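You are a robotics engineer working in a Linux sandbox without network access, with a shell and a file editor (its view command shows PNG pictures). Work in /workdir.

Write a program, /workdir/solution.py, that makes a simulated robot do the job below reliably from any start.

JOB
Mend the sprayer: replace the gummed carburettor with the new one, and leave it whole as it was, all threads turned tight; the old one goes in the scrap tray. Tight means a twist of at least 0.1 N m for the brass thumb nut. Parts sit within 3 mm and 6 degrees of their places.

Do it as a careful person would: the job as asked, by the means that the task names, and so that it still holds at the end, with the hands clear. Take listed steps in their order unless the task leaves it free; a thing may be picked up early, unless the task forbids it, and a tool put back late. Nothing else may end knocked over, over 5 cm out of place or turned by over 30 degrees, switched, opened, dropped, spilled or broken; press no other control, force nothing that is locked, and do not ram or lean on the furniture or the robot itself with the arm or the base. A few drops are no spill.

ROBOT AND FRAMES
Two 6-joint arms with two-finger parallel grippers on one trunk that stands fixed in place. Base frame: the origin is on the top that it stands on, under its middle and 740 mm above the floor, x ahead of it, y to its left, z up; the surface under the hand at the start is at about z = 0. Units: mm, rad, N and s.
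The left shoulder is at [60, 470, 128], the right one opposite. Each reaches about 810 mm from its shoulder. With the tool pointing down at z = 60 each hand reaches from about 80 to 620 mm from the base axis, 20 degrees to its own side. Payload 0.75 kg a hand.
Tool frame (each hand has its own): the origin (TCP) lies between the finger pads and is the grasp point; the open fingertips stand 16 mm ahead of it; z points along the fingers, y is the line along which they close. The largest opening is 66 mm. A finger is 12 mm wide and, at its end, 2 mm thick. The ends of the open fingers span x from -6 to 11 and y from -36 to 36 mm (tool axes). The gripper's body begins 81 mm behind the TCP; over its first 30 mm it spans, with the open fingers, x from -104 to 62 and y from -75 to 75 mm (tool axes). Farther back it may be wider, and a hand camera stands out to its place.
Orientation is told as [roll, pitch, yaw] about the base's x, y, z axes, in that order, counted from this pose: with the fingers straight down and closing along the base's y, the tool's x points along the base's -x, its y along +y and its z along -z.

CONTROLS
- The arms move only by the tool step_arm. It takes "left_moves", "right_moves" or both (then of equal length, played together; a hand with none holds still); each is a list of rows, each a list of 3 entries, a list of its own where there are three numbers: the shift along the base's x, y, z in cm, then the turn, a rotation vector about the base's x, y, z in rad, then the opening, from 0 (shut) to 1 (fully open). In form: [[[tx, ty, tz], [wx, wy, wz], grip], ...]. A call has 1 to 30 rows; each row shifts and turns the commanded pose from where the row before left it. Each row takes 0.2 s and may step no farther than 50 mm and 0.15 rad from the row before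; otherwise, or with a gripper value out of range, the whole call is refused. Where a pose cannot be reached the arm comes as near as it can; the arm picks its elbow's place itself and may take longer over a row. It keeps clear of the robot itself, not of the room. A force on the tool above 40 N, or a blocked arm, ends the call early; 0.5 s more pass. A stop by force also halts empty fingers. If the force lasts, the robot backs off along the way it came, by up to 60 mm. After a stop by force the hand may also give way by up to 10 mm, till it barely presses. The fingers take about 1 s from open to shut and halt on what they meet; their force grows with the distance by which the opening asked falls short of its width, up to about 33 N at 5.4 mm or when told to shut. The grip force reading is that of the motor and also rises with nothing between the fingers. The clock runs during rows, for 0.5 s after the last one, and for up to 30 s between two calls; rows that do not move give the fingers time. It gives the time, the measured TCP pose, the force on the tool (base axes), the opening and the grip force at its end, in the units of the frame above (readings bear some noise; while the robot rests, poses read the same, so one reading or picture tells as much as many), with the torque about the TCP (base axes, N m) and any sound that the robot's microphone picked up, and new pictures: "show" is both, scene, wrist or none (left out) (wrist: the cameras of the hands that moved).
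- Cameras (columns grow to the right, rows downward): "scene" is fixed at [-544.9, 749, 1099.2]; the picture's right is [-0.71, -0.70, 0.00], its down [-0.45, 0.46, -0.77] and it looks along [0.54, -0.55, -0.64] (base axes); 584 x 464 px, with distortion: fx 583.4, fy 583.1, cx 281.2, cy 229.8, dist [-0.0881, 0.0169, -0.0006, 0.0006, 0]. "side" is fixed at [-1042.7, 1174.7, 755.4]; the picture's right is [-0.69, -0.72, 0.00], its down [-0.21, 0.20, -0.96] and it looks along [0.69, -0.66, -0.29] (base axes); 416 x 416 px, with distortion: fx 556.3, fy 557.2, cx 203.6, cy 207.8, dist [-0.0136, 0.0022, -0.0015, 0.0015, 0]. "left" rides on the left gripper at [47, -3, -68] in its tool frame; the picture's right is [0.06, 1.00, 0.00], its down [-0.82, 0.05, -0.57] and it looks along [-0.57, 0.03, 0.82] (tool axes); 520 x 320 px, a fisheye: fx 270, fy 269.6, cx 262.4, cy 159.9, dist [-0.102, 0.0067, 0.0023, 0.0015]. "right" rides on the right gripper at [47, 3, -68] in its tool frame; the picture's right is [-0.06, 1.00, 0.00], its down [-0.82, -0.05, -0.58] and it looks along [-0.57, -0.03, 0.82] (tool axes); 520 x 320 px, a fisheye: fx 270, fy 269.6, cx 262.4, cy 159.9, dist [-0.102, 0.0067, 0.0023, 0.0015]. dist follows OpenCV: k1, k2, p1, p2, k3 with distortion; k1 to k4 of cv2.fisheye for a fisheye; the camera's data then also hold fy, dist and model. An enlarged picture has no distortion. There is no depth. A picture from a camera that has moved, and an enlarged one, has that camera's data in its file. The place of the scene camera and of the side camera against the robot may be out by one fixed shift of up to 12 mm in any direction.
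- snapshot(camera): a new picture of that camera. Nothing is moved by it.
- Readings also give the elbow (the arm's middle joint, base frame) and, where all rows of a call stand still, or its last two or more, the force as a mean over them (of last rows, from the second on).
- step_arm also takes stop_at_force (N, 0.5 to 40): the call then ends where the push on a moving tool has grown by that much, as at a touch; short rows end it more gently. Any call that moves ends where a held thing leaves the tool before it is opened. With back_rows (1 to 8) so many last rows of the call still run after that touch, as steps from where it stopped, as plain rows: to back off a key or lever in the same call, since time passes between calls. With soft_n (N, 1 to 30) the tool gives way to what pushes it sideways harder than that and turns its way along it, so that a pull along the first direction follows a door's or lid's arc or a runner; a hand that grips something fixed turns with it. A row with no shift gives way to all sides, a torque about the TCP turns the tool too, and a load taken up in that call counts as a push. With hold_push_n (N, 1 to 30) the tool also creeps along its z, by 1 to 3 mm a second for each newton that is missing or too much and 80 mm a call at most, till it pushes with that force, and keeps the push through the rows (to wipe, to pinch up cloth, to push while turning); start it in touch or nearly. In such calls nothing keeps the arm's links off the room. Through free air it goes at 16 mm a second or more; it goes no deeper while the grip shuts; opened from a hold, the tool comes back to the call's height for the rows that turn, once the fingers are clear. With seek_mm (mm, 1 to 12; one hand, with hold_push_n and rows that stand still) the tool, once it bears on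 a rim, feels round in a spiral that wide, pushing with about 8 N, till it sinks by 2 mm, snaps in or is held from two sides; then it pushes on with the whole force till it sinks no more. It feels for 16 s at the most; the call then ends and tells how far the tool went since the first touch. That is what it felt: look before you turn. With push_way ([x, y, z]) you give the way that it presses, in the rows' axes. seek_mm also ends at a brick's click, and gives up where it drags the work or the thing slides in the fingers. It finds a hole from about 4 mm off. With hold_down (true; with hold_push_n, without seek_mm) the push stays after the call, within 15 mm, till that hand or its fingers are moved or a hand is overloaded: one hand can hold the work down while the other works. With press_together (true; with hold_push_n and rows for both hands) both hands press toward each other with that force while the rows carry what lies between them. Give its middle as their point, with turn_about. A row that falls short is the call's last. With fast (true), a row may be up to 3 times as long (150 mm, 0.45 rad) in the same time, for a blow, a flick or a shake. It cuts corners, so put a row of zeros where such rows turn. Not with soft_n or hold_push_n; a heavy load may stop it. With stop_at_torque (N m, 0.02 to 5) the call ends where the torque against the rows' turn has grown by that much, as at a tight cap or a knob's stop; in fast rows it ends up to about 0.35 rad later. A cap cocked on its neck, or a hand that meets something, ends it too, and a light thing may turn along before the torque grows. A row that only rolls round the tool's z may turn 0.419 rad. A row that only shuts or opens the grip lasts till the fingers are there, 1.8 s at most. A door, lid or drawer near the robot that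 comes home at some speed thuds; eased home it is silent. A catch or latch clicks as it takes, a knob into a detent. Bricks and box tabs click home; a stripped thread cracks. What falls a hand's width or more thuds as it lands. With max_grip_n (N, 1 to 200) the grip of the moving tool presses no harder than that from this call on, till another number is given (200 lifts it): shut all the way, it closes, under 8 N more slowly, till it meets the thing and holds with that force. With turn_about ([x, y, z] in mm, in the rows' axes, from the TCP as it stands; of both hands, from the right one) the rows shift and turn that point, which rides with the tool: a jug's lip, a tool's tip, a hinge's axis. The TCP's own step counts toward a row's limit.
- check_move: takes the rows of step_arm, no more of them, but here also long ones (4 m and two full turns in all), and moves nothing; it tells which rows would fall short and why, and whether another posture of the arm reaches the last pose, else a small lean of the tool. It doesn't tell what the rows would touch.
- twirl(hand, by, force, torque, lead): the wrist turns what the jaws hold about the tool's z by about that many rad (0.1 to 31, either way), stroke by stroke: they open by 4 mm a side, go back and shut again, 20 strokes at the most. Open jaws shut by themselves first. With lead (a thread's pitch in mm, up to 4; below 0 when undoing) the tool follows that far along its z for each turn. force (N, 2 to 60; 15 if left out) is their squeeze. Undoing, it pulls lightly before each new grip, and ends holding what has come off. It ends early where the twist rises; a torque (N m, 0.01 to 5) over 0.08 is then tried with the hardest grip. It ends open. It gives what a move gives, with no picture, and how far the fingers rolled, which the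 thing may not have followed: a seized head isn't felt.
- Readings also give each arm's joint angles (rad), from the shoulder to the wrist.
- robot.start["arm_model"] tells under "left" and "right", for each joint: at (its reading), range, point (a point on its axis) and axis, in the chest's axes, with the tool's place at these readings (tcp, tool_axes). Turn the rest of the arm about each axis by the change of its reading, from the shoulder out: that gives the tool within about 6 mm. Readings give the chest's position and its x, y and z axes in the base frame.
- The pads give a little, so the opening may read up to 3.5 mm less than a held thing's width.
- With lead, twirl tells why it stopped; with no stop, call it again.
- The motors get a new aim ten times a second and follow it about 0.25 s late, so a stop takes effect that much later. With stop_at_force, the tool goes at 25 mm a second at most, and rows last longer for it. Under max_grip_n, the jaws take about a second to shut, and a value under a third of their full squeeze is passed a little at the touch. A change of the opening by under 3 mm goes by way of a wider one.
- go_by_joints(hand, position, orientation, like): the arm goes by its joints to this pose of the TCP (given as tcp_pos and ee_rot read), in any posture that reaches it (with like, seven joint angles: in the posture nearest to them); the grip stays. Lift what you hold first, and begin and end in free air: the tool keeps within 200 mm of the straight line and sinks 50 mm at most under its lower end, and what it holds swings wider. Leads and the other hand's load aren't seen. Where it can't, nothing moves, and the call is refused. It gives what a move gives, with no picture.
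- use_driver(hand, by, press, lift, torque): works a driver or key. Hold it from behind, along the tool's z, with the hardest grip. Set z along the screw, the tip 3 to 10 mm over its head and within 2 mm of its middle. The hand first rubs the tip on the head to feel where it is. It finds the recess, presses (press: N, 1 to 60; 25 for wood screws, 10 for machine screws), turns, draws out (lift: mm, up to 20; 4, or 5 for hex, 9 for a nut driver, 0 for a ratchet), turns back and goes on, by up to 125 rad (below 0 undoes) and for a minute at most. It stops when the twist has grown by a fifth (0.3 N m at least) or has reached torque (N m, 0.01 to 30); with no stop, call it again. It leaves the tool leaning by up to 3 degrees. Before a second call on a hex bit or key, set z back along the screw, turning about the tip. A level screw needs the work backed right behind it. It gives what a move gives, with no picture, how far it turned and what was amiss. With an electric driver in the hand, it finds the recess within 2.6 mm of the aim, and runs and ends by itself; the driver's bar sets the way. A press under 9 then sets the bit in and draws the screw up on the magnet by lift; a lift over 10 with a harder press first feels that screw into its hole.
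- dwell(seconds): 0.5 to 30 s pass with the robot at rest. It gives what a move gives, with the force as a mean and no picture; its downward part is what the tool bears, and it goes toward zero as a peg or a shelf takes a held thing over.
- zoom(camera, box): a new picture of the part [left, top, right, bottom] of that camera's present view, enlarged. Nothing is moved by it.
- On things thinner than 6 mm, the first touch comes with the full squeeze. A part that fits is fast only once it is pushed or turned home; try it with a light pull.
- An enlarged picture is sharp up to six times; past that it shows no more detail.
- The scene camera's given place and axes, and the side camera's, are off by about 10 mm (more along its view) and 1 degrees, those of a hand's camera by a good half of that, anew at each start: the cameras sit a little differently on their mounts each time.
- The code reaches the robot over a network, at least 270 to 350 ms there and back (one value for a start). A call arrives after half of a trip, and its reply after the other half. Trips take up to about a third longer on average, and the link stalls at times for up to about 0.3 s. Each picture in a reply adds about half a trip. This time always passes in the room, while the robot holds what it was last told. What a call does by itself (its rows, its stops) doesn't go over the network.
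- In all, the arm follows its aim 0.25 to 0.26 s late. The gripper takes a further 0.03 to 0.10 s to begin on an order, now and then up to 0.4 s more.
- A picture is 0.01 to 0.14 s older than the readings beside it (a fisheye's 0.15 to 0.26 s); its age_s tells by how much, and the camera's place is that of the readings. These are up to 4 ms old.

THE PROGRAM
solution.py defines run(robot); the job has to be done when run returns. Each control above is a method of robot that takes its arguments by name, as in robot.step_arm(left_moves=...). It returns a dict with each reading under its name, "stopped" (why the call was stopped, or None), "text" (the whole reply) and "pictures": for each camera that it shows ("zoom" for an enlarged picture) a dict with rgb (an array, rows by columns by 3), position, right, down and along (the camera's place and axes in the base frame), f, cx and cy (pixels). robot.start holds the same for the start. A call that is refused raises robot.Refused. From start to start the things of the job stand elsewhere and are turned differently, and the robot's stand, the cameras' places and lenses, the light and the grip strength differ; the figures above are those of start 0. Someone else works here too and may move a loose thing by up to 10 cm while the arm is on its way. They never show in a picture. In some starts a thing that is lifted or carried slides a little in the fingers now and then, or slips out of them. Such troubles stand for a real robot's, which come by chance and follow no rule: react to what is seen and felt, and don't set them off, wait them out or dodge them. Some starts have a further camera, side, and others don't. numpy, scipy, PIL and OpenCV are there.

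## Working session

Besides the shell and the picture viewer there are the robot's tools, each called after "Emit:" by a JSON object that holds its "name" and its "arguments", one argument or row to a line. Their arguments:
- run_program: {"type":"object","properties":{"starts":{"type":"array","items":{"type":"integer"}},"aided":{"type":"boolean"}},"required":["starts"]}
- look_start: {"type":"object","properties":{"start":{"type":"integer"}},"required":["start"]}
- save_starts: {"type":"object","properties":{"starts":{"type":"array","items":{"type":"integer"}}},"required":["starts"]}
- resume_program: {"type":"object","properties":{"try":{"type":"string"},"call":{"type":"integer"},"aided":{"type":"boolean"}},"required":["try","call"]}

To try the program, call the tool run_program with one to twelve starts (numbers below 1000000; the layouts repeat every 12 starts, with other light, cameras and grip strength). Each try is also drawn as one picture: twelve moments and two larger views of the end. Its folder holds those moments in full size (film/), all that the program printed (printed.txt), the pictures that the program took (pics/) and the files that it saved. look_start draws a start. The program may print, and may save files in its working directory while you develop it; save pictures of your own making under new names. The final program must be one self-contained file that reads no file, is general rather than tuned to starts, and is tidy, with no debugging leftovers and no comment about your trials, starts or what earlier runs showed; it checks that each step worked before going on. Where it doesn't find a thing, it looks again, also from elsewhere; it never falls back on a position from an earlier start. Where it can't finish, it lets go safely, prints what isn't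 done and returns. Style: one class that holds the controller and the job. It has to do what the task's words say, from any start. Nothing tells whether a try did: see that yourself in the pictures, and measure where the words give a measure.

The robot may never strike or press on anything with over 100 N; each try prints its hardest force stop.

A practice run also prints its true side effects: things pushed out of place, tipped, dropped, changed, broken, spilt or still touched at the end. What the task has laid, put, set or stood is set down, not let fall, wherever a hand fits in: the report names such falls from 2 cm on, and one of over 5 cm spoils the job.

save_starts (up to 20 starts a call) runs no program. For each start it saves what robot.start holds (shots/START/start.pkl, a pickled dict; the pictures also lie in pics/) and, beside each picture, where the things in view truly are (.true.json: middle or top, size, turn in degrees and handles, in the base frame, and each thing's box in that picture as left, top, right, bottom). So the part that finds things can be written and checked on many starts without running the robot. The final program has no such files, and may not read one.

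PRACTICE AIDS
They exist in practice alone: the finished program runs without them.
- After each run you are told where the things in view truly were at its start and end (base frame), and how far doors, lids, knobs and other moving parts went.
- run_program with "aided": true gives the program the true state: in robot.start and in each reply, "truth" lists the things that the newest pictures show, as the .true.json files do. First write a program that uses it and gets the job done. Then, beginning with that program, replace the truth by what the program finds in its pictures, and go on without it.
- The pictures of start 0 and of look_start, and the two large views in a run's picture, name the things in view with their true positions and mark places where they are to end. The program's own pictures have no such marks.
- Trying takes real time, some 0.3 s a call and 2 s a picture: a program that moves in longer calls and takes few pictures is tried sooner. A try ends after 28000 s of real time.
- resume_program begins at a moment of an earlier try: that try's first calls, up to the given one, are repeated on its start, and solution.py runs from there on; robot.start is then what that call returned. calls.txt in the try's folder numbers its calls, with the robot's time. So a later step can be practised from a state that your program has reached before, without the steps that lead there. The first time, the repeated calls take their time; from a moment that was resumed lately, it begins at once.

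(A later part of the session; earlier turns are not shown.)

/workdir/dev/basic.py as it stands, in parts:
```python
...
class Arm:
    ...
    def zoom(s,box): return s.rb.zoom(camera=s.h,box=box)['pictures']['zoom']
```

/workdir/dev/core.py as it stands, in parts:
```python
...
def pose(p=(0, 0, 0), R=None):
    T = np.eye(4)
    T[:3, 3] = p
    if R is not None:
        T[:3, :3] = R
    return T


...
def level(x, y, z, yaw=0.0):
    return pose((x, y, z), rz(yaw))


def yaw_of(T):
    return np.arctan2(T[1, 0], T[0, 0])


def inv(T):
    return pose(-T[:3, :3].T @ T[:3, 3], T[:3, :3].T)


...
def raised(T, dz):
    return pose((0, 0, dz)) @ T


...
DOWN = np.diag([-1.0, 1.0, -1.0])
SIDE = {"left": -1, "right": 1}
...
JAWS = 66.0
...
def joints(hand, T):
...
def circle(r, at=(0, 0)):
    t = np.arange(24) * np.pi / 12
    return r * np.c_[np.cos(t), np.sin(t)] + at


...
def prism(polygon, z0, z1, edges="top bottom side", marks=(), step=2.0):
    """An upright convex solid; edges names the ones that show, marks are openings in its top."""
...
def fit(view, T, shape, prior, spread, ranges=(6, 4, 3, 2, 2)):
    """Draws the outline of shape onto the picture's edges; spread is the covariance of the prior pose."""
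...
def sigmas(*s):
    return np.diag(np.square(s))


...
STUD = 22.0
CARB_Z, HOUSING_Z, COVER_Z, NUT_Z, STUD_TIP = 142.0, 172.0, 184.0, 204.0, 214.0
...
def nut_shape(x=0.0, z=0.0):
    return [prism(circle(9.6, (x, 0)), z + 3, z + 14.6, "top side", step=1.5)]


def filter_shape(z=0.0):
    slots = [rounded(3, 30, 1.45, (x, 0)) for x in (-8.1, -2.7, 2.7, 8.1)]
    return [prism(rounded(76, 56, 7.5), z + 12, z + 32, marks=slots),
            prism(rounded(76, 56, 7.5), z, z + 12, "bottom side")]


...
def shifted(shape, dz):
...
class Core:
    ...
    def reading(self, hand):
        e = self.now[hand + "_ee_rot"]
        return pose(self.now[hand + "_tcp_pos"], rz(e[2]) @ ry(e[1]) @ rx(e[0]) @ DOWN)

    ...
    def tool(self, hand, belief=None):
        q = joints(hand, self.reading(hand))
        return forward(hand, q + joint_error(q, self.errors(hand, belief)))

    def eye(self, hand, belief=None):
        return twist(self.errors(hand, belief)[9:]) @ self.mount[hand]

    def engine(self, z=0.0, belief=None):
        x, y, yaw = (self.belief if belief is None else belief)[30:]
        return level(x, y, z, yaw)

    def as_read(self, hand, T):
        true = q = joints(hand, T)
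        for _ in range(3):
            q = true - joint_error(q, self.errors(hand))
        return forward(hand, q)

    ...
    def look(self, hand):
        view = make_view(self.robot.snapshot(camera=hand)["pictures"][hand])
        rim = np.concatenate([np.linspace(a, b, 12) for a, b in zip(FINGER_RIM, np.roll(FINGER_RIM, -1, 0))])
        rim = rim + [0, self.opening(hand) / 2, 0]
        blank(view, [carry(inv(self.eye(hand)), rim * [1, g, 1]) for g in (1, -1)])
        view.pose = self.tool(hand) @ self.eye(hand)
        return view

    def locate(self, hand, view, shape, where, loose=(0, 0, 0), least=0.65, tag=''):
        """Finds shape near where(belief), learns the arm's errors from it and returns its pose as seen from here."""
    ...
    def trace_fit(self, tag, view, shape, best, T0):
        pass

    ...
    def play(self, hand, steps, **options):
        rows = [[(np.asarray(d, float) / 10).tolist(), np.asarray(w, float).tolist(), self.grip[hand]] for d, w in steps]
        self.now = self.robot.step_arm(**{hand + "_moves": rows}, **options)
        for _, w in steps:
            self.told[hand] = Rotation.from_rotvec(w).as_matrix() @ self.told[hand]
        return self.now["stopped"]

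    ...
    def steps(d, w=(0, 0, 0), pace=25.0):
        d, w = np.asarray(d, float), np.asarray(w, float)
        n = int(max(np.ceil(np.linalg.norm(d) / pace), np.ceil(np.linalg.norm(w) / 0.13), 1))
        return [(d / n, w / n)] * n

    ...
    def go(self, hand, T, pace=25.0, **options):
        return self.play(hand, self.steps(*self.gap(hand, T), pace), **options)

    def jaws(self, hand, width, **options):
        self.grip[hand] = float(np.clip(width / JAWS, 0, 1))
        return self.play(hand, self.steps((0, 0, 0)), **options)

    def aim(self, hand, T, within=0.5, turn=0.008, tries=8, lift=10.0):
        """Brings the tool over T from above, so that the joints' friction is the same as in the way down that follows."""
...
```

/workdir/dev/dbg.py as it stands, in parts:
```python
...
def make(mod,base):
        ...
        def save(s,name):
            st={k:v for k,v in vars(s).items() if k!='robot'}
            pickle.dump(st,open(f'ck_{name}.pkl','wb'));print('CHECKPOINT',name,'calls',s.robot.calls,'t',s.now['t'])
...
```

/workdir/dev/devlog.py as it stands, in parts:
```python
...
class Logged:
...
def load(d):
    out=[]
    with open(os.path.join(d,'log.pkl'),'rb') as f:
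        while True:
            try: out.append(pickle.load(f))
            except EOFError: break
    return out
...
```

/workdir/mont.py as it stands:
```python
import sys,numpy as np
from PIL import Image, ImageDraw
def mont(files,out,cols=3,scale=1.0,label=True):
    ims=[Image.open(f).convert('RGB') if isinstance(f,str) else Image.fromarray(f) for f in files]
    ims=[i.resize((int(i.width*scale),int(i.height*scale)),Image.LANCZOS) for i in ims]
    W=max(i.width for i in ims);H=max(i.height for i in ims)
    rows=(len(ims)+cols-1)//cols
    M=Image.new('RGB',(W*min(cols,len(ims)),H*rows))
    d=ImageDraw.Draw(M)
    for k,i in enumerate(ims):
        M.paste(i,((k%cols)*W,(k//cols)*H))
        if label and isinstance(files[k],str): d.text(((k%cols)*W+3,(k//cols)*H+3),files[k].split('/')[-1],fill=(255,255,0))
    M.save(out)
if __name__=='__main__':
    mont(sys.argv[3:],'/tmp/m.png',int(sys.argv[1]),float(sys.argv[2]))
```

Emit:
{"name": "resume_program", "arguments": {
  "try": "007_start7",
  "call": 19,
  "aided": true
}}

```text
start 7: the program ran to its end; ended at 125 s after 40 calls; force stops 0; side effects: filter nut is still touched; picture: runs/009_start7/film.png
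truly, at the start (base frame, mm): new carburettor middle [161.0, -203.0, 15.0], turned 27.0 degrees; cream filter housing middle [145.0, -40.0, 178.0], turned -90.0 degrees; black filter cover middle [145.0, -40.0, 194.0], turned -90.0 degrees; brass thumb nut middle [145.0, -18.0, 211.0], turned -90.0 degrees; brass thumb nut middle [145.0, -62.0, 211.0], turned -90.0 degrees; gummed carburettor middle [141.0, -40.0, 157.0], turned -90.0 degrees; scrap tray top [28.0, -171.0, 4.0], turned 6.0 degrees
truly, at the end (base frame, mm): new carburettor middle [161.0, -203.0, 15.0], turned 27.0 degrees; cream filter housing middle [145.0, -40.0, 178.0], turned -90.0 degrees; yellow filter foam middle [145.0, -40.0, 187.0], turned -90.0 degrees; black filter cover middle [145.0, -40.0, 194.0], turned -90.0 degrees; brass thumb nut middle [145.0, -18.0, 211.0], turned -90.0 degrees; brass thumb nut middle [145.0, -64.0, 242.0], turned -8.0 degrees; gummed carburettor middle [140.0, -40.0, 157.0], turned -90.0 degrees; scrap tray top [28.0, -171.0, 4.0], turned 6.0 degrees; scrap tray middle [28.0, -171.0, 12.0], turned 6.0 degrees; carburettor leaflet middle [401.0, -1.0, 133.0], turned -109.0 degrees
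bout the tool's z of: [0.349, -5.585]"]
roll -5.6 (4.0s) t=80 tool [139.06 -59.93 222.91] [   0.05   -0.02 -113.79] F [-2.0, -5.2, -0.5] M [-0.01, -0.12, -0.01] open 18.0 31.2 None | ["right joints allow a turn about the tool's z of: [5.934, 0.0]"]
pull t=81 tool [139.16 -59.72 222.97] [   0.15   -0.81 -113.47] F [-2.8, -10.8, -20.7] M [0.44, -0.22, -0.03] open 18.0 31.5 None | ["right joints allow a turn about the tool's z of: [5.934, 0.0]"]
roll 5.6 (2.0s) t=88 tool [141.15 -59.21 222.3 ] [  0.14  -0.23 -74.18] F [1.3, 3.4, 1.4] M [-0.04, 0.11, -0.02] open 27.8 0.0 None | ["right joints allow a turn about the tool's z of: [0.349, -5.585]"]
roll -5.6 (3.4s) t=93 tool [139.36 -59.62 223.11] [  -0.06    0.1  -113.79] F [-0.9, -2.0, 0.0] M [-0.01, -0.21, -0.03] open 18.0 31.4 None | ["right joints allow a turn about the tool's z of: [5.934, 0.0]"]
pull t=94 tool [139.27 -59.31 223.1 ] [   0.15   -1.1  -113.74] F [-2.4, -9.4, -16.0] M [0.39, -0.22, -0.03] open 18.0 30.7 None | ["right joints allow a turn about the tool's z of: [5.934, 0.0]"]
roll 5.6 (3.2s) t=101 tool [140.16 -58.91 221.04] [ -0.09  -0.46 -74.06] F [2.5, 7.3, 2.2] M [-0.2, 0.09, -0.04] open 27.9 0.1 None | ["right joints allow a turn about the tool's z of: [0.349, -5.76]"]
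roll -5.6 (3.4s) t=106 tool [139.66 -58.92 221.81] [   0.05   -0.01 -113.74] F [-0.3, -1.5, 0.3] M [-0.18, -0.12, 0.0] open 18.2 30.4 None | ["right joints allow a turn about the tool's z of: [5.934, 0.0]"]
pull t=107 tool [139.57 -58.91 222.09] [   0.2    -0.98 -113.35] F [-2.1, -9.2, -18.0] M [0.39, -0.24, -0.07] open 18.2 31.5 None | ["right joints allow a turn about the tool's z of: [5.934, 0.0]"]
roll 5.6 (2.4s) t=114 tool [140.66 -58.42 222.02] [  0.03  -0.45 -73.88] F [1.0, 7.8, 1.6] M [-0.2, -0.06, 0.02] open 28.2 0.1 None | ["right joints allow a turn about the tool's z of: [0.349, -5.585]"]
roll -5.6 (3.6s) t=119 tool [139.66 -59.12 222.61] [   0.05   -0.01 -113.79] F [0.9, 5.4, -0.5] M [-0.23, -0.06, -0.02] open 18.1 30.7 None | ["right joints allow a turn about the tool's z of: [5.934, 0.0]"]
pull t=121 tool [139.36 -60.73 231.73] [   0.05   -0.3  -113.67] F [-2.7, -5.0, -6.3] M [0.28, -0.16, -0.05] open 18.1 31.0 None | ["right joints allow a turn about the tool's z of: [5.934, 0.0]"]
up t=123 tool [139.67 -61.26 248.62] [  -0.06   -0.   -113.57] F [-2.3, -9.5, -6.0] M [0.31, -0.15, -0.02] open 18.1 31.2 None | ["right joints allow a turn about the tool's z of: [5.934, 0.0]"]
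CHECKPOINT nutoff calls 39 t 123.1
```

```bash
cd /workdir && cut -c1-150 runs/009_start7/printed.txt; ls runs/009_start7/pics; python3 mont.py 2 1.5 $(ls runs/009_start7/pics/*.png | tail -3)
```

```text
roll 1.3 (5.0s) t=41 tool [138.67 -58.22 220.73] [ -0.08  -0.06 -74.07] F [2.4, 10.5, 6.6] M [-0.26, 0.11, 0.03] open 33.4 0.1 None | ["right joints a
roll -5.6 (7.1s) t=46 tool [139.46 -59.12 221.3 ] [  -0.12    0.27 -113.92] F [-0.8, -0.2, 0.2] M [-0.16, -0.13, -0.02] open 18.9 31.0 None | ["right 
roll 5.6 (2.2s) t=51 tool [139.96 -60.22 221.39] [  0.14  -0.18 -74.19] F [-0.3, -9.1, -4.5] M [0.33, -0.03, 0.02] open 27.7 0.0 None | ["right joints
roll -5.6 (5.6s) t=56 tool [138.85 -60.52 221.9 ] [  -0.06    0.09 -114.03] F [-1.2, -5.7, 0.1] M [0.25, -0.12, -0.02] open 18.6 30.7 None | ["right j
roll 5.6 (3.8s) t=62 tool [139.45 -61.02 221.5 ] [  0.03  -0.17 -73.96] F [-2.4, -9.7, -4.5] M [0.31, -0.01, 0.03] open 27.8 0.1 None | ["right joints
roll -5.6 (4.1s) t=66 tool [138.95 -60.92 222.2 ] [   0.05   -0.02 -113.91] F [1.2, 6.7, 9.4] M [-0.34, 0.16, 0.01] open 18.6 31.7 None | ["right join
pull t=68 tool [138.96 -60.82 222.37] [   0.26   -0.93 -113.48] F [-1.6, -12.9, -18.7] M [0.34, -0.12, 0.02] open 18.5 30.6 None | ["right joints allo
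roll 5.6 (1.9s) t=74 tool [139.76 -60.32 221.51] [  0.03  -0.34 -74.01] F [-1.3, -8.3, -6.4] M [0.31, -0.05, -0.01] open 28.1 0.1 None | ["right joint
roll -5.6 (4.0s) t=80 tool [139.06 -59.93 222.91] [   0.05   -0.02 -113.79] F [-2.0, -5.2, -0.5] M [-0.01, -0.12, -0.01] open 18.0 31.2 None | ["right
pull t=81 tool [139.16 -59.72 222.97] [   0.15   -0.81 -113.47] F [-2.8, -10.8, -20.7] M [0.44, -0.22, -0.03] open 18.0 31.5 None | ["right joints all
roll 5.6 (2.0s) t=88 tool [141.15 -59.21 222.3 ] [  0.14  -0.23 -74.18] F [1.3, 3.4, 1.4] M [-0.04, 0.11, -0.02] open 27.8 0.0 None | ["right joints a
roll -5.6 (3.4s) t=93 tool [139.36 -59.62 223.11] [  -0.06    0.1  -113.79] F [-0.9, -2.0, 0.0] M [-0.01, -0.21, -0.03] open 18.0 31.4 None | ["right 
pull t=94 tool [139.27 -59.31 223.1 ] [   0.15   -1.1  -113.74] F [-2.4, -9.4, -16.0] M [0.39, -0.22, -0.03] open 18.0 30.7 None | ["right joints allo
roll 5.6 (3.2s) t=101 tool [140.16 -58.91 221.04] [ -0.09  -0.46 -74.06] F [2.5, 7.3, 2.2] M [-0.2, 0.09, -0.04] open 27.9 0.1 None | ["right joints a
roll -5.6 (3.4s) t=106 tool [139.66 -58.92 221.81] [   0.05   -0.01 -113.74] F [-0.3, -1.5, 0.3] M [-0.18, -0.12, 0.0] open 18.2 30.4 None | ["right j
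pull t=107 tool [139.57 -58.91 222.09] [   0.2    -0.98 -113.35] F [-2.1, -9.2, -18.0] M [0.39, -0.24, -0.07] open 18.2 31.5 None | ["right joints all
roll 5.6 (2.4s) t=114 tool [140.66 -58.42 222.02] [  0.03  -0.45 -73.88] F [1.0, 7.8, 1.6] M [-0.2, -0.06, 0.02] open 28.2 0.1 None | ["right joints a
roll -5.6 (3.6s) t=119 tool [139.66 -59.12 222.61] [   0.05   -0.01 -113.79] F [0.9, 5.4, -0.5] M [-0.23, -0.06, -0.02] open 18.1 30.7 None | ["right 
pull t=121 tool [139.36 -60.73 231.73] [   0.05   -0.3  -113.67] F [-2.7, -5.0, -6.3] M [0.28, -0.16, -0.05] open 18.1 31.0 None | ["right joints allo
up t=123 tool [139.67 -61.26 248.62] [  -0.06   -0.   -113.57] F [-2.3, -9.5, -6.0] M [0.31, -0.15, -0.02] open 18.1 31.2 None | ["right joints allow 
CHECKPOINT nutoff calls 39 t 123.1
027_right.json
027_right.png
076_right.json
076_right.png
078_right.json
078_right.png
079_zoom.json
079_zoom.png
```

View /tmp/m.png

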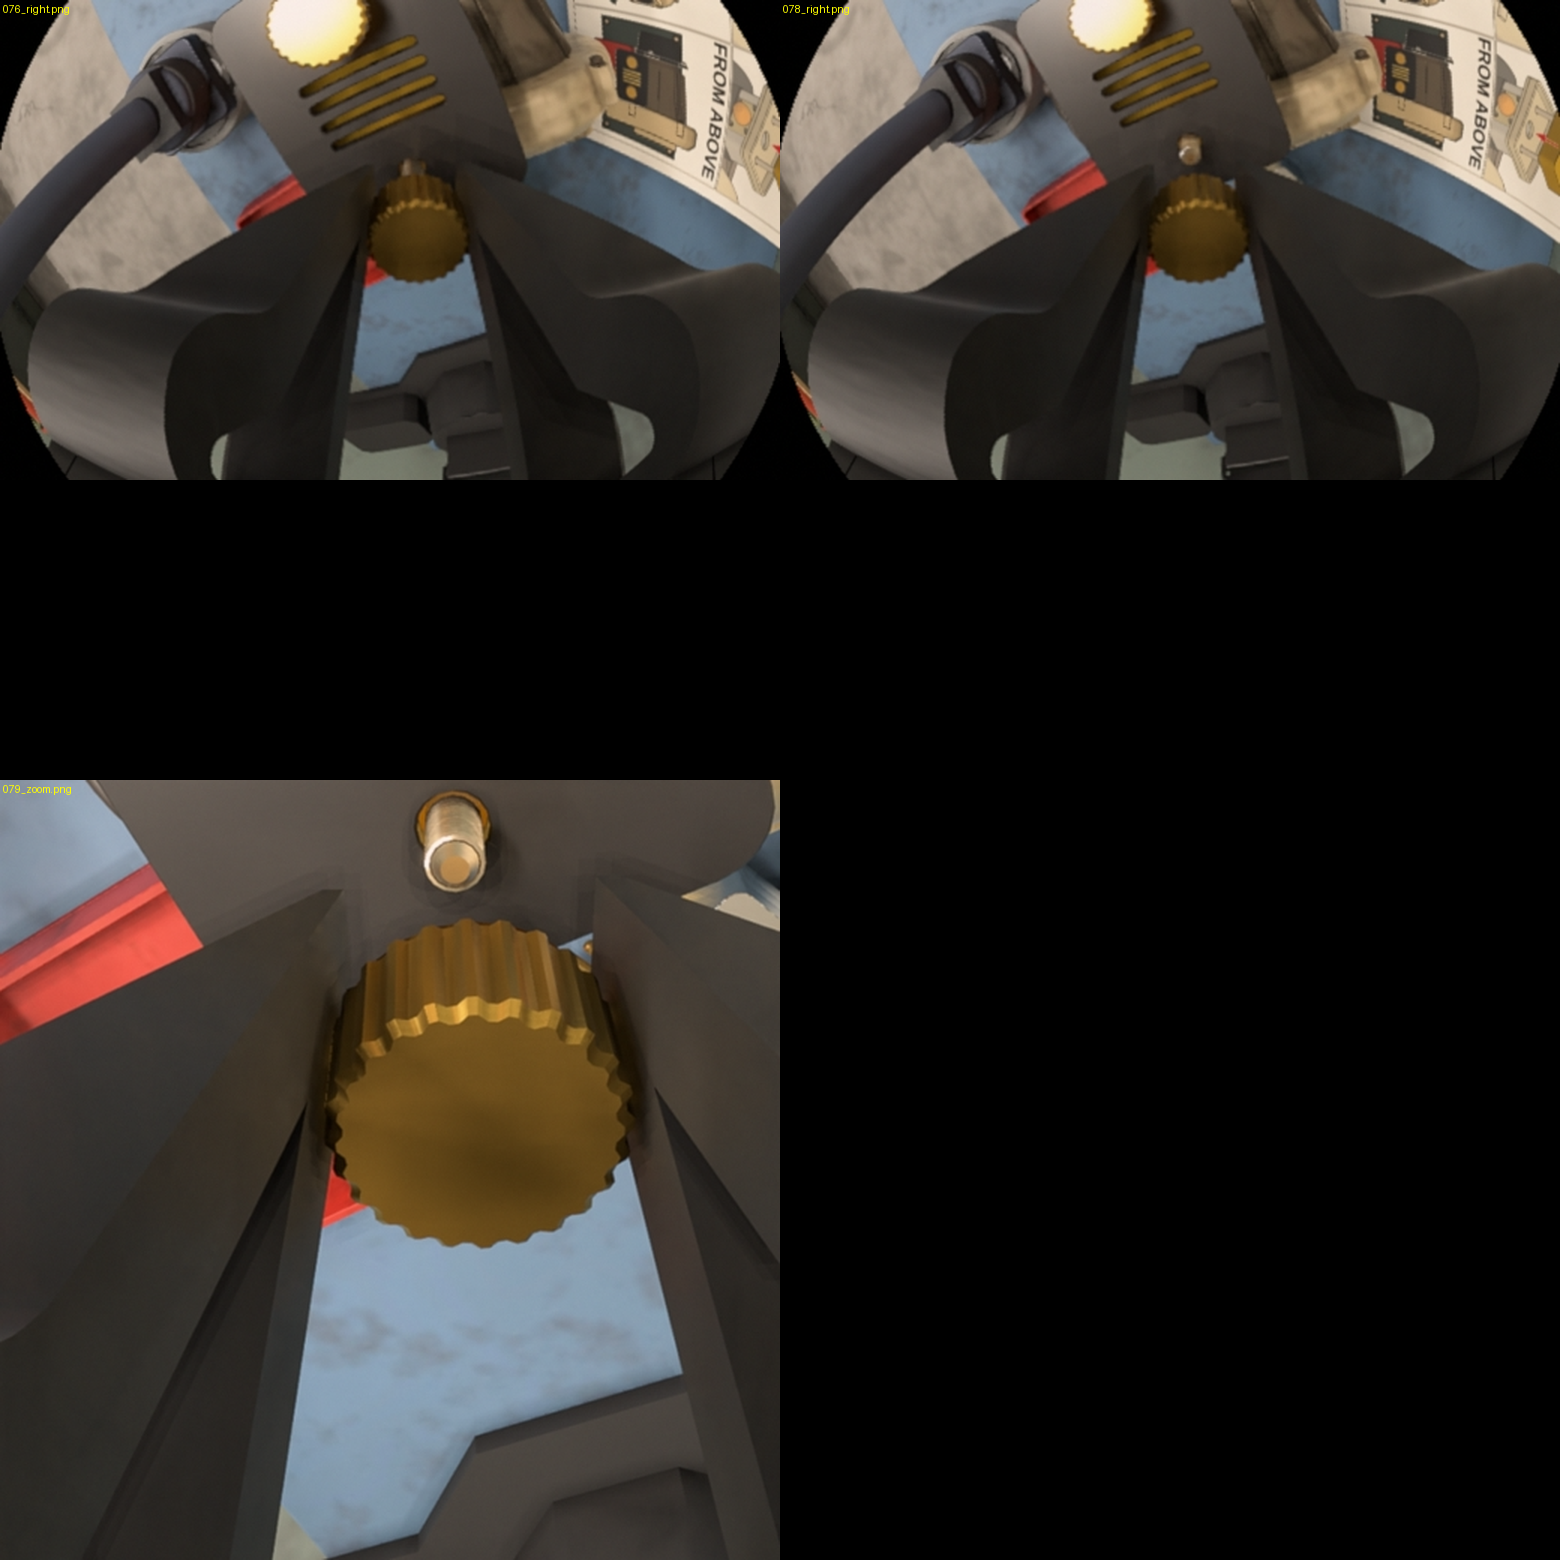

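```bash
cd /workdir && tail -4 runs/009_start7/calls.txt
cat > solution.py <<'E'
import sys,time,pickle
sys.path.insert(0,'/workdir/dev')
import core,dbg
from core import *
def run(robot):
    m=dbg.make(core,Core)(dbg.Logged(robot));m.load('/workdir/runs/009_start7/ck_nutoff.pkl');h='right'
    def roll(a,step=.41,**kw):
        n=int(abs(a)/step)+1;z=m.told[h][:,2];t=time.time()
        m.play(h,[((0,0,0),z*a/n)]*n,**kw);m.say(h,'roll %.1f (%.1fs)'%(a,time.time()-t));print('    q',m.now[h+'_joint angles'])
    m.play(h,m.steps((0,0,-16),pace=4));m.say(h,'down')
    for k in range(4):
        m.play(h,m.steps((0,0,-4),pace=2));m.say(h,'down')
    m.look(h)
    for k in range(9):
        if k:m.jaws(h,0,max_grip_n=12)
        roll(5.6,stop_at_torque=.12)
        if m.now['stopped']:break
        if k==0:
            m.play(h,m.steps((0,0,14),pace=4));m.say(h,'pull')
            m.play(h,m.steps((0,0,-10),pace=4));m.say(h,'down')
        m.jaws(h,28)
        roll(-5.6)
    m.look(h)
    m.save('nuton')
    m.jaws(h,28);m.say(h,'open')
    roll(-1.5)
    m.jaws(h,0,max_grip_n=200);m.say(h,'shut')
    for k in range(10):
        roll(.03)
        if abs(m.now[h+'_ft_torque'][2])>.25:break
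    m.jaws(h,28);m.say(h,'open')
E
```

```text
56 121.2 s snapshot
57 123.1 s step_arm
58 123.5 s snapshot
59 124.2 s zoom
```

Emit:
{"name": "resume_program", "arguments": {
  "try": "009_start7",
  "call": 58,
  "aided": true
}}

```text
start 7: the program ran to its end; ended at 223 s after 46 calls; force stops 0; side effects: none; picture: runs/010_start7/film.png
truly, at the start (base frame, mm): new carburettor middle [161.0, -203.0, 15.0], turned 27.0 degrees; cream filter housing middle [145.0, -40.0, 178.0], turned -90.0 degrees; black filter cover middle [145.0, -40.0, 194.0], turned -90.0 degrees; brass thumb nut middle [145.0, -18.0, 211.0], turned -90.0 degrees; brass thumb nut middle [145.0, -62.0, 211.0], turned -90.0 degrees; gummed carburettor middle [141.0, -40.0, 157.0], turned -90.0 degrees; scrap tray top [28.0, -171.0, 4.0], turned 6.0 degrees
truly, at the end (base frame, mm): new carburettor middle [161.0, -203.0, 15.0], turned 27.0 degrees; cream filter housing middle [145.0, -40.0, 178.0], turned -90.0 degrees; yellow filter foam middle [145.0, -40.0, 186.0], turned -90.0 degrees; black filter cover middle [145.0, -40.0, 194.0], turned -90.0 degrees; brass thumb nut middle [145.0, -18.0, 211.0], turned -90.0 degrees; brass thumb nut middle [145.0, -62.0, 211.0], turned -36.0 degrees; gummed carburettor middle [141.0, -40.0, 157.0], turned -90.0 degrees; scrap tray top [28.0, -171.0, 4.0], turned 6.0 degrees; scrap tray middle [28.0, -171.0, 12.0], turned 6.0 degrees; carburettor leaflet middle [401.0, -1.0, 133.0], turned -109.0 degrees
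 allow a turn about the tool's z of: [5.934, 0.0]"]
    q [1.382, 0.206, 0.0, 1.33, -0.031, 1.592, -2.908]
roll 5.6 (7.3s) t=212 tool [139.54 -62.5  221.65] [ 0.23  0.65 93.53] F [-0.7, -4.0, -0.3] M [0.26, -0.13, -0.03] open 19.4 10.5 stopped in row 8 (right hand): the torque grew by the amount asked; the commanded pose is now the measured one | ["right joints allow a turn about the tool's z of: [3.316, -2.793]", 'stopped in row 8 (right hand): the torque grew by the amount asked; the commanded pose is now the measured one']
    q [1.382, 0.204, 0.0, 1.332, -0.031, 1.604, -0.244]
CHECKPOINT nuton calls 38 t 212.1
open t=214 tool [139.74 -62.5  221.65] [ 0.23  0.64 93.82] F [-1.3, -4.3, -2.1] M [-0.03, -0.08, -0.03] open 27.7 0.1 None | ["right joints allow a turn about the tool's z of: [3.316, -2.793]"]
roll -1.5 (1.7s) t=216 tool [141.06 -61.54 220.83] [  0.4    0.78 179.63] F [2.9, 11.3, 7.8] M [-0.25, 0.13, -0.02] open 27.7 0.0 None | ["right joints allow a turn about the tool's z of: [4.712, -1.222]"]
    q [1.388, 0.204, 0.0, 1.335, -0.047, 1.592, -1.742]
shut t=217 tool [140.77 -59.54 220.81] [ -0.18   0.78 179.91] F [0.8, 7.3, 0.4] M [-0.14, 0.03, -0.02] open 18.0 30.8 None | ["right joints allow a turn about the tool's z of: [4.712, -1.222]"]
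roll 0.0 (2.6s) t=218 tool [140.77 -59.55 220.8 ] [ -0.17   0.9  179.51] F [2.6, 8.0, 0.7] M [0.03, 0.13, 0.21] open 18.0 30.8 None | ["right joints allow a turn about the tool's z of: [4.712, -1.222]"]
    q [1.388, 0.202, 0.0, 1.337, -0.047, 1.581, -1.74]
roll 0.0 (2.5s) t=219 tool [140.67 -59.55 220.79] [ -0.23   0.92 178.08] F [3.8, 15.4, 7.4] M [-0.39, 0.12, 0.17] open 18.0 31.0 None | ["right joints allow a turn about the tool's z of: [4.712, -1.222]"]
    q [1.388, 0.202, 0.0, 1.339, -0.047, 1.581, -1.714]
roll 0.0 (1.9s) t=220 tool [140.77 -59.64 220.82] [ -0.24   0.7  176.31] F [2.2, 8.9, 1.5] M [0.09, -0.19, 0.2] open 18.0 31.3 None | ["right joints allow a turn about the tool's z of: [4.712, -1.396]"]
    q [1.388, 0.201, 0.0, 1.339, -0.045, 1.58, -1.686]
roll 0.0 (3.1s) t=222 tool [140.67 -59.65 220.79] [ -0.29   0.96 174.48] F [2.2, 6.3, 0.8] M [0.38, 0.1, 0.3] open 18.1 30.8 None | ["right joints allow a turn about the tool's z of: [4.538, -1.396]"]
    q [1.389, 0.201, 0.0, 1.339, -0.047, 1.58, -1.653]
open t=223 tool [140.06 -62.14 220.83] [  0.32   0.73 173.39] F [-0.1, -3.3, -3.4] M [0.33, -0.15, 0.01] open 28.5 0.0 None | ["right joints allow a turn about the tool's z of: [4.538, -1.396]"]
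```

```bash
cd /workdir; sed -e "s/right joints allow a turn about the tool's z of/Z/" runs/010_start7/printed.txt | cut -c1-250
```

```text
down t=123 tool [140.26 -59.34 236.72] [  -0.02    0.01 -113.19] F [0.3, 3.7, 4.5] M [-0.3, -0.04, 0.02] open 18.0 31.0 None | ["Z: [5.934, 0.0]"]
down t=124 tool [140.26 -59.13 232.13] [  -0.02   -0.11 -113.21] F [1.4, 5.3, 4.4] M [-0.33, 0.02, -0.01] open 18.0 30.7 None | ["Z: [5.934, 0.0]"]
down t=126 tool [140.06 -59.32 227.23] [  -0.02   -0.11 -113.24] F [1.9, 6.3, 4.7] M [-0.36, 0.03, 0.0] open 18.0 31.0 None | ["Z: [5.934, 0.0]"]
down t=127 tool [139.66 -59.01 223.04] [  -0.08   -0.17 -113.2 ] F [1.1, 5.4, 4.2] M [-0.34, 0.03, 0.02] open 18.0 31.3 None | ["Z: [5.934, 0.0]"]
down t=128 tool [139.66 -58.81 221.81] [  -0.19    0.29 -113.29] F [0.9, 10.1, 11.4] M [-0.39, 0.06, -0.05] open 18.0 30.9 None | ["Z: [5.934, 0.0]"]
roll 5.6 (4.0s) t=133 tool [139.07 -58.64 221.14] [  0.56   0.69 -73.71] F [-1.1, -6.1, -1.7] M [0.16, -0.06, 0.02] open 17.8 31.0 None | ["Z: [0.349, -5.76]"]
    q [1.388, 0.197, 0.0, 1.344, -0.033, 1.571, 2.679]
pull t=134 tool [139.18 -58.43 221.37] [ -0.26  -0.86 -73.92] F [-1.4, -8.8, -20.8] M [0.4, -0.18, 0.03] open 17.8 30.7 None | ["Z: [0.349, -5.585]"]
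down t=136 tool [139.17 -58.43 221.34] [ -0.09  -0.52 -74.05] F [1.7, 11.9, 7.0] M [-0.43, 0.06, -0.03] open 17.8 30.9 None | ["Z: [0.349, -5.585]"]
roll -5.6 (4.5s) t=141 tool [141.14 -60.49 220.83] [   0.04   -0.24 -113.91] F [0.8, 0.8, -0.5] M [-0.09, -0.11, -0.04] open 27.9 0.0 None | ["Z: [5.934, 0.0]"]
    q [1.379, 0.208, 0.0, 1.33, -0.031, 1.593, -2.911]
roll 5.6 (6.5s) t=146 tool [139.36 -59.92 220.72] [ -0.08  -0.16 -73.67] F [-2.3, -3.7, 0.1] M [0.31, 0.05, 0.02] open 18.7 11.0 None | ["Z: [0.349, -5.585]"]
    q [1.384, 0.206, 0.0, 1.332, -0.031, 1.592, 2.676]
roll -5.6 (2.6s) t=152 tool [141.14 -60.9  221.31] [   0.27   -0.3  -113.79] F [-1.0, -4.4, -2.6] M [0.12, -0.08, -0.01] open 27.6 0.0 None | ["Z: [5.934, 0.0]"]
    q [1.381, 0.206, 0.0, 1.332, -0.035, 1.595, -2.911]
roll 5.6 (3.8s) t=158 tool [139.35 -60.02 222.12] [ -0.08  -0.04 -73.67] F [0.6, 3.2, 3.5] M [0.04, -0.07, 0.01] open 18.6 9.6 None | ["Z: [0.349, -5.76]"]
    q [1.384, 0.204, 0.0, 1.33, -0.031, 1.593, 2.676]
roll -5.6 (2.4s) t=163 tool [140.05 -60.02 222.  ] [   0.1    -0.01 -113.62] F [-0.3, -2.1, -1.4] M [0.06, -0.01, -0.02] open 27.6 0.1 None | ["Z: [5.934, 0.0]"]
    q [1.384, 0.204, 0.0, 1.33, -0.033, 1.592, -2.911]
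roll 5.6 (6.6s) t=168 tool [139.36 -59.81 221.42] [ -0.08  -0.04 -73.67] F [-0.5, -4.3, -0.8] M [0.14, -0.07, 0.05] open 18.4 11.0 None | ["Z: [0.349, -5.585]"]
    q [1.384, 0.206, 0.0, 1.33, -0.031, 1.592, 2.676]
roll -5.6 (3.8s) t=174 tool [139.35 -60.11 221.84] [  -0.06   -0.25 -114.01] F [-1.5, -3.9, -2.4] M [-0.07, -0.07, -0.02] open 27.7 0.0 None | ["Z: [5.934, 0.0]"]
    q [1.384, 0.206, 0.0, 1.33, -0.03, 1.595, -2.906]
roll 5.6 (6.0s) t=179 tool [139.16 -59.42 221.62] [ -0.03  -0.05 -73.78] F [-1.1, -4.2, -0.4] M [0.1, -0.05, 0.0] open 19.0 11.4 None | ["Z: [0.349, -5.585]"]
    q [1.384, 0.206, 0.0, 1.33, -0.031, 1.592, 2.679]
roll -5.6 (2.8s) t=184 tool [140.15 -60.91 221.41] [   0.17   -0.19 -114.02] F [-0.9, -4.2, -3.4] M [-0.01, 0.1, 0.02] open 27.8 0.1 None | ["Z: [5.934, 0.0]"]
    q [1.382, 0.204, 0.0, 1.332, -0.033, 1.593, -2.906]
roll 5.6 (6.9s) t=190 tool [139.46 -60.32 220.81] [  0.03  -0.12 -74.19] F [-1.2, -5.5, 0.3] M [0.35, 0.07, 0.04] open 19.0 12.4 None | ["Z: [0.349, -5.585]"]
    q [1.384, 0.206, 0.0, 1.332, -0.031, 1.592, 2.684]
roll -5.6 (2.3s) t=195 tool [140.05 -60.51 221.72] [   0.05   -0.13 -113.91] F [-1.1, 0.0, -1.6] M [0.09, -0.12, 0.0] open 28.0 0.1 None | ["Z: [5.934, 0.0]"]
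    q [1.382, 0.206, 0.0, 1.33, -0.031, 1.593, -2.908]
roll 5.6 (6.7s) t=201 tool [139.56 -60.62 221.31] [  0.03  -0.33 -73.72] F [-1.3, -7.1, -0.2] M [0.35, 0.07, 0.12] open 19.5 10.7 None | ["Z: [0.349, -5.76]"]
    q [1.386, 0.206, 0.0, 1.332, -0.035, 1.595, 2.676]
roll -5.6 (3.2s) t=207 tool [140.15 -59.91 221.81] [   0.05   -0.02 -113.91] F [-2.0, -4.1, -2.0] M [0.28, -0.09, -0.01] open 28.1 0.0 None | ["Z: [5.934, 0.0]"]
    q [1.382, 0.206, 0.0, 1.33, -0.031, 1.592, -2.908]
roll 5.6 (7.3s) t=212 tool [139.54 -62.5  221.65] [ 0.23  0.65 93.53] F [-0.7, -4.0, -0.3] M [0.26, -0.13, -0.03] open 19.4 10.5 stopped in row 8 (right hand): the torque grew by the amount asked; the commanded pose is now the measured one | ["Z: [3.
    q [1.382, 0.204, 0.0, 1.332, -0.031, 1.604, -0.244]
CHECKPOINT nuton calls 38 t 212.1
open t=214 tool [139.74 -62.5  221.65] [ 0.23  0.64 93.82] F [-1.3, -4.3, -2.1] M [-0.03, -0.08, -0.03] open 27.7 0.1 None | ["Z: [3.316, -2.793]"]
roll -1.5 (1.7s) t=216 tool [141.06 -61.54 220.83] [  0.4    0.78 179.63] F [2.9, 11.3, 7.8] M [-0.25, 0.13, -0.02] open 27.7 0.0 None | ["Z: [4.712, -1.222]"]
    q [1.388, 0.204, 0.0, 1.335, -0.047, 1.592, -1.742]
shut t=217 tool [140.77 -59.54 220.81] [ -0.18   0.78 179.91] F [0.8, 7.3, 0.4] M [-0.14, 0.03, -0.02] open 18.0 30.8 None | ["Z: [4.712, -1.222]"]
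roll 0.0 (2.6s) t=218 tool [140.77 -59.55 220.8 ] [ -0.17   0.9  179.51] F [2.6, 8.0, 0.7] M [0.03, 0.13, 0.21] open 18.0 30.8 None | ["Z: [4.712, -1.222]"]
    q [1.388, 0.202, 0.0, 1.337, -0.047, 1.581, -1.74]
roll 0.0 (2.5s) t=219 tool [140.67 -59.55 220.79] [ -0.23   0.92 178.08] F [3.8, 15.4, 7.4] M [-0.39, 0.12, 0.17] open 18.0 31.0 None | ["Z: [4.712, -1.222]"]
    q [1.388, 0.202, 0.0, 1.339, -0.047, 1.581, -1.714]
roll 0.0 (1.9s) t=220 tool [140.77 -59.64 220.82] [ -0.24   0.7  176.31] F [2.2, 8.9, 1.5] M [0.09, -0.19, 0.2] open 18.0 31.3 None | ["Z: [4.712, -1.396]"]
    q [1.388, 0.201, 0.0, 1.339, -0.045, 1.58, -1.686]
roll 0.0 (3.1s) t=222 tool [140.67 -59.65 220.79] [ -0.29   0.96 174.48] F [2.2, 6.3, 0.8] M [0.38, 0.1, 0.3] open 18.1 30.8 None | ["Z: [4.538, -1.396]"]
    q [1.389, 0.201, 0.0, 1.339, -0.047, 1.58, -1.653]
open t=223 tool [140.06 -62.14 220.83] [  0.32   0.73 173.39] F [-0.1, -3.3, -3.4] M [0.33, -0.15, 0.01] open 28.5 0.0 None | ["Z: [4.538, -1.396]"]
```

```bash
cd /workdir
cat > dev/exp1.py <<'E'
import core
from core import *
def stud_shape(z0):
    return [prism(circle(2.5,(x,0)),z0,STUD_TIP-1.2,"top side",step=1.2) for x in(-STUD,STUD)]
def grasp(T,height,yaw,x=3.0):
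    return level(*T[:2,3],T[2,3]+height,yaw)@pose(R=DOWN)@pose((-x,0,0))
def flat(T,z): return level(*T[:2,3],z,yaw_of(T))
class Exp(Core):
    def play(self,hand,steps,**o):
        for i in range(0,len(steps),30):
            s=Core.play(self,hand,steps[i:i+30],**o)
            if s or 'out of reach' in self.now['text']:
                self.told[hand]=self.reading(hand)[:3,:3];self.say(hand,'STOP');return s or 'reach'
    def roll(self,h,a,**kw):
        n=int(abs(a)/.41)+1
        return self.play(h,[((0,0,0),self.told[h][:,2]*a/n)]*n,**kw)
    def q5(self,h,T=None): return joints(h,self.reading(h) if T is None else T)[5]
    def roll_to(self,h,q,**kw): return self.roll(h,SIDE[h]*(q-self.q5(h)),**kw)
    def travel(self,h,T,top=285):
        here=self.tool(h)
        if here[2,3]<top-8:self.go(h,raised(here,top-here[2,3]))
        over=raised(T,top-T[2,3])
        g=self.as_read(h,over);r=self.reading(h)
        turn=joints(h,g)[5]-joints(h,r)[5]
        if abs(turn)>1.0:self.roll_to(h,joints(h,g)[5])
        self.go(h,over)
        self.go(h,T)
    def press(self,h,depth):
        """slow descent by depth, then on till it bears"""
        z=self.tool(h)[2,3]
        self.play(h,self.steps((0,0,-depth),pace=2.5));self.say(h,' press')
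        for k in range(4):
            z=self.tool(h)[2,3];f=self.now[h+'_force'][2]
            self.play(h,self.steps((0,0,-3),pace=1.5));self.say(h,' press')
            if z-self.tool(h)[2,3]<1 and self.now[h+'_force'][2]>f+3:break
        self.play(h,self.steps((0,0,4),pace=2));self.say(h,' relieved')
    def in_hand(self,h,shape,guess,tag):
        view=self.look(h);T0=inv(self.eye(h))@guess
        best=fit(view,T0,shape,T0,sigmas(2,2,2,.03,.03,.03))
        self.trace_fit(tag,view,shape,best,T0)
        return self.eye(h)@best.T
    def undo(self,h):
        self.grip[h]=28/JAWS
        for k in range(9):
            self.roll_to(h,2.8*SIDE[h])
            self.jaws(h,0)
            self.roll(h,-5.6)
            if k>=5:
                z=self.tool(h)[2,3]
                self.play(h,self.steps((0,0,10),pace=4));self.say(h,'pull')
                if self.tool(h)[2,3]>z+2.5:return True
                self.play(h,self.steps((0,0,-9),pace=4))
            self.jaws(h,28)
E
cat > solution.py <<'E'
import sys,time,pickle
sys.path.insert(0,'/workdir/dev')
import core,dbg
from exp1 import *
def run(robot):
    m=dbg.make(core,Exp)(dbg.Logged(robot));m.load('/workdir/runs/009_start7/ck_nutoff.pkl');h='right';m.verbose=False
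    def park(x,y):
        T=grasp(level(x,y,0),20,1.4,1)
        m.travel(h,raised(T,25));m.say(h,'over')
        m.press(h,m.tool(h)[2,3]-22)
        m.jaws(h,40);m.say(h,'open')
        m.go(h,raised(T,60));v=m.look(h)
        return m.locate(h,v,nut_shape(),lambda b:level(x,y,0),loose=(4,4,0),tag='parked')
    m.n1=park(200,-330)
    N=m.engine(NUT_Z)@level(-STUD,0,0)
    T=grasp(N,20,1.4,1)
    m.jaws(h,40)
    m.travel(h,raised(T,40)@pose((10,0,0)))
    v=m.look(h);m.locate(h,v,shifted(filter_shape(),HOUSING_Z)+shifted(nut_shape(-STUD),NUT_Z),lambda b:m.engine(0,b),tag='eng')
    N=m.engine(NUT_Z)@level(-STUD,0,0);T=grasp(N,20,1.4,1)
    m.aim(h,raised(T,8),within=.8);m.play(h,m.steps((0,0,T[2,3]-m.tool(h)[2,3]),pace=2.5));m.say(h,'at nut')
    m.undo(h)
    m.play(h,m.steps((0,0,20),pace=5))
    m.n2=park(150,-330)
    m.save('nutsparked')
    m.jaws(h,66)
    E=m.engine(HOUSING_Z);T=grasp(E,20,yaw_of(E)+np.pi)
    m.travel(h,raised(T,60)@pose((10,0,0)))
    v=m.look(h);F=m.locate(h,v,shifted(filter_shape(),HOUSING_Z)+stud_shape(NUT_Z),lambda b:m.engine(0,b),tag='eng')
    E=m.engine(HOUSING_Z);T=grasp(E,20,yaw_of(E)+np.pi)
    m.aim(h,raised(T,38),within=.8);m.look(h)
    m.play(h,m.steps((0,0,T[2,3]-m.tool(h)[2,3]),pace=3));m.say(h,'at filter')
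    m.look(h);m.save('atfilter')
    m.jaws(h,0);m.say(h,'shut')
    G=m.in_hand(h,filter_shape(),inv(m.tool(h))@E,'held')
    for k in range(4):
        m.play(h,m.steps((0,0,15),pace=4));m.say(h,'lift')
    G=m.in_hand(h,filter_shape(),G,'held')
    m.robot.zoom(camera='scene',box=[180,150,300,270])
    m.G=G;m.save('filterup')
E
```

```text
(no output)
```

Emit:
{"name": "resume_program", "arguments": {
  "try": "009_start7",
  "call": 58,
  "aided": true
}}

```text
start 7: the program ran to its end; ended at 300 s after 88 calls; force stops 0; side effects: filter base is still touched; picture: runs/011_start7/film.png
truly, at the start (base frame, mm): new carburettor middle [161.0, -203.0, 15.0], turned 27.0 degrees; cream filter housing middle [145.0, -40.0, 178.0], turned -90.0 degrees; black filter cover middle [145.0, -40.0, 194.0], turned -90.0 degrees; brass thumb nut middle [145.0, -18.0, 211.0], turned -90.0 degrees; brass thumb nut middle [145.0, -62.0, 211.0], turned -90.0 degrees; gummed carburettor middle [141.0, -40.0, 157.0], turned -90.0 degrees; scrap tray top [28.0, -171.0, 4.0], turned 6.0 degrees
truly, at the end (base frame, mm): new carburettor middle [161.0, -203.0, 15.0], turned 27.0 degrees; cream filter housing middle [146.0, -41.0, 242.0], turned -90.0 degrees; yellow filter foam middle [146.0, -41.0, 251.0], turned -90.0 degrees; black filter cover middle [145.0, -41.0, 258.0], turned -90.0 degrees; brass thumb nut middle [151.0, -339.0, 8.0], turned -173.0 degrees; brass thumb nut middle [202.0, -334.0, 8.0], turned -174.0 degrees; gummed carburettor middle [141.0, -40.0, 157.0], turned -90.0 degrees; scrap tray top [28.0, -171.0, 4.0], turned 6.0 degrees; carburettor leaflet middle [401.0, -1.0, 133.0], turned -109.0 degrees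; scrap tray middle [28.0, -171.0, 12.0], turned 6.0 degrees
 148.13 -334.83   21.44] [-0.   -0.36 79.74] F [1.4, 0.1, 4.7] M [-0.28, 0.24, -0.09] open 17.9 31.0 None | ["right joints allow a turn about the tool's z of: [3.316, -2.269]"]
 press t=255 tool [ 148.33 -334.77   18.01] [-0.08 -0.52 79.66] F [-0.2, 0.4, 4.6] M [-0.23, 0.22, -0.1] open 17.9 30.6 None | ["right joints allow a turn about the tool's z of: [1.745, -0.349]"]
 press t=256 tool [ 148.25 -334.68   17.3 ] [-0.09 -0.51 79.59] F [-4.7, -6.0, 29.2] M [-0.49, 0.25, -0.15] open 17.9 30.9 None | ["right joints allow a turn about the tool's z of: [0.0, -0.349]"]
 relieved t=258 tool [ 148.35 -334.77   17.4 ] [-0.09 -0.52 79.65] F [-2.3, -0.7, 5.2] M [0.17, -0.13, -0.06] open 17.9 31.0 None | ["right joints allow a turn about the tool's z of: [1.92, -0.524]"]
open t=260 tool [ 146.42 -334.24   17.64] [ 0.32 -0.4  79.26] F [-1.3, 2.6, 2.8] M [-0.13, -0.09, 0.01] open 39.2 0.0 None | ["right joints allow a turn about the tool's z of: [1.047, -0.349]"]
  fit 5 parked 0.86 doubt 1.1 [-1.17 -4.44 -1.53] [-0.11  0.09 -0.14]
CHECKPOINT nutsparked calls 66 t 261.6
  fit 6 eng 0.82 doubt 0.8 [-0.13 -0.03  0.63] [0.01 0.04 0.01]
at filter t=288 tool [140.59 -32.12 187.82] [ 0.18  0.56 89.48] F [2.1, 9.8, 4.7] M [-0.26, 0.14, -0.01] open 66.0 0.1 None | ["right joints allow a turn about the tool's z of: [3.142, -2.793]"]
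CHECKPOINT atfilter calls 80 t 287.9
shut t=290 tool [139.99 -31.72 186.63] [ 0.3  0.5 89.3] F [1.7, 12.6, 5.7] M [-0.35, 0.07, -0.01] open 55.4 30.7 None | ["right joints allow a turn about the tool's z of: [3.142, -2.793]"]
  fit 7 held 0.87 doubt 0.3 [-0.12 -0.37  0.91] [0.38 0.07 0.16]
lift t=293 tool [140.07 -32.78 197.34] [ 0.3   0.68 89.14] F [-0.5, -1.0, -6.7] M [0.31, -0.08, 0.01] open 55.4 30.9 None | ["right joints allow a turn about the tool's z of: [3.142, -2.793]"]
lift t=295 tool [139.96 -32.7  214.74] [ 0.3   0.62 89.24] F [-0.6, -4.0, -6.6] M [0.31, -0.03, 0.0] open 55.4 31.2 None | ["right joints allow a turn about the tool's z of: [3.142, -2.793]"]
lift t=296 tool [140.06 -32.63 233.9 ] [ 0.16  0.11 89.34] F [-2.4, -9.5, -6.7] M [0.29, -0.05, 0.02] open 55.4 30.8 None | ["right joints allow a turn about the tool's z of: [3.142, -2.793]"]
lift t=298 tool [139.99 -33.15 250.67] [ 0.14 -0.18 89.55] F [-2.8, -13.0, -7.7] M [0.29, -0.01, 0.04] open 55.4 30.5 None | ["right joints allow a turn about the tool's z of: [3.142, -2.793]"]
  fit 8 held 0.87 doubt 0.0 [-0.01 -0.03  0.03] [-0.13  0.04 -0.16]
CHECKPOINT filterup calls 88 t 298.1
```

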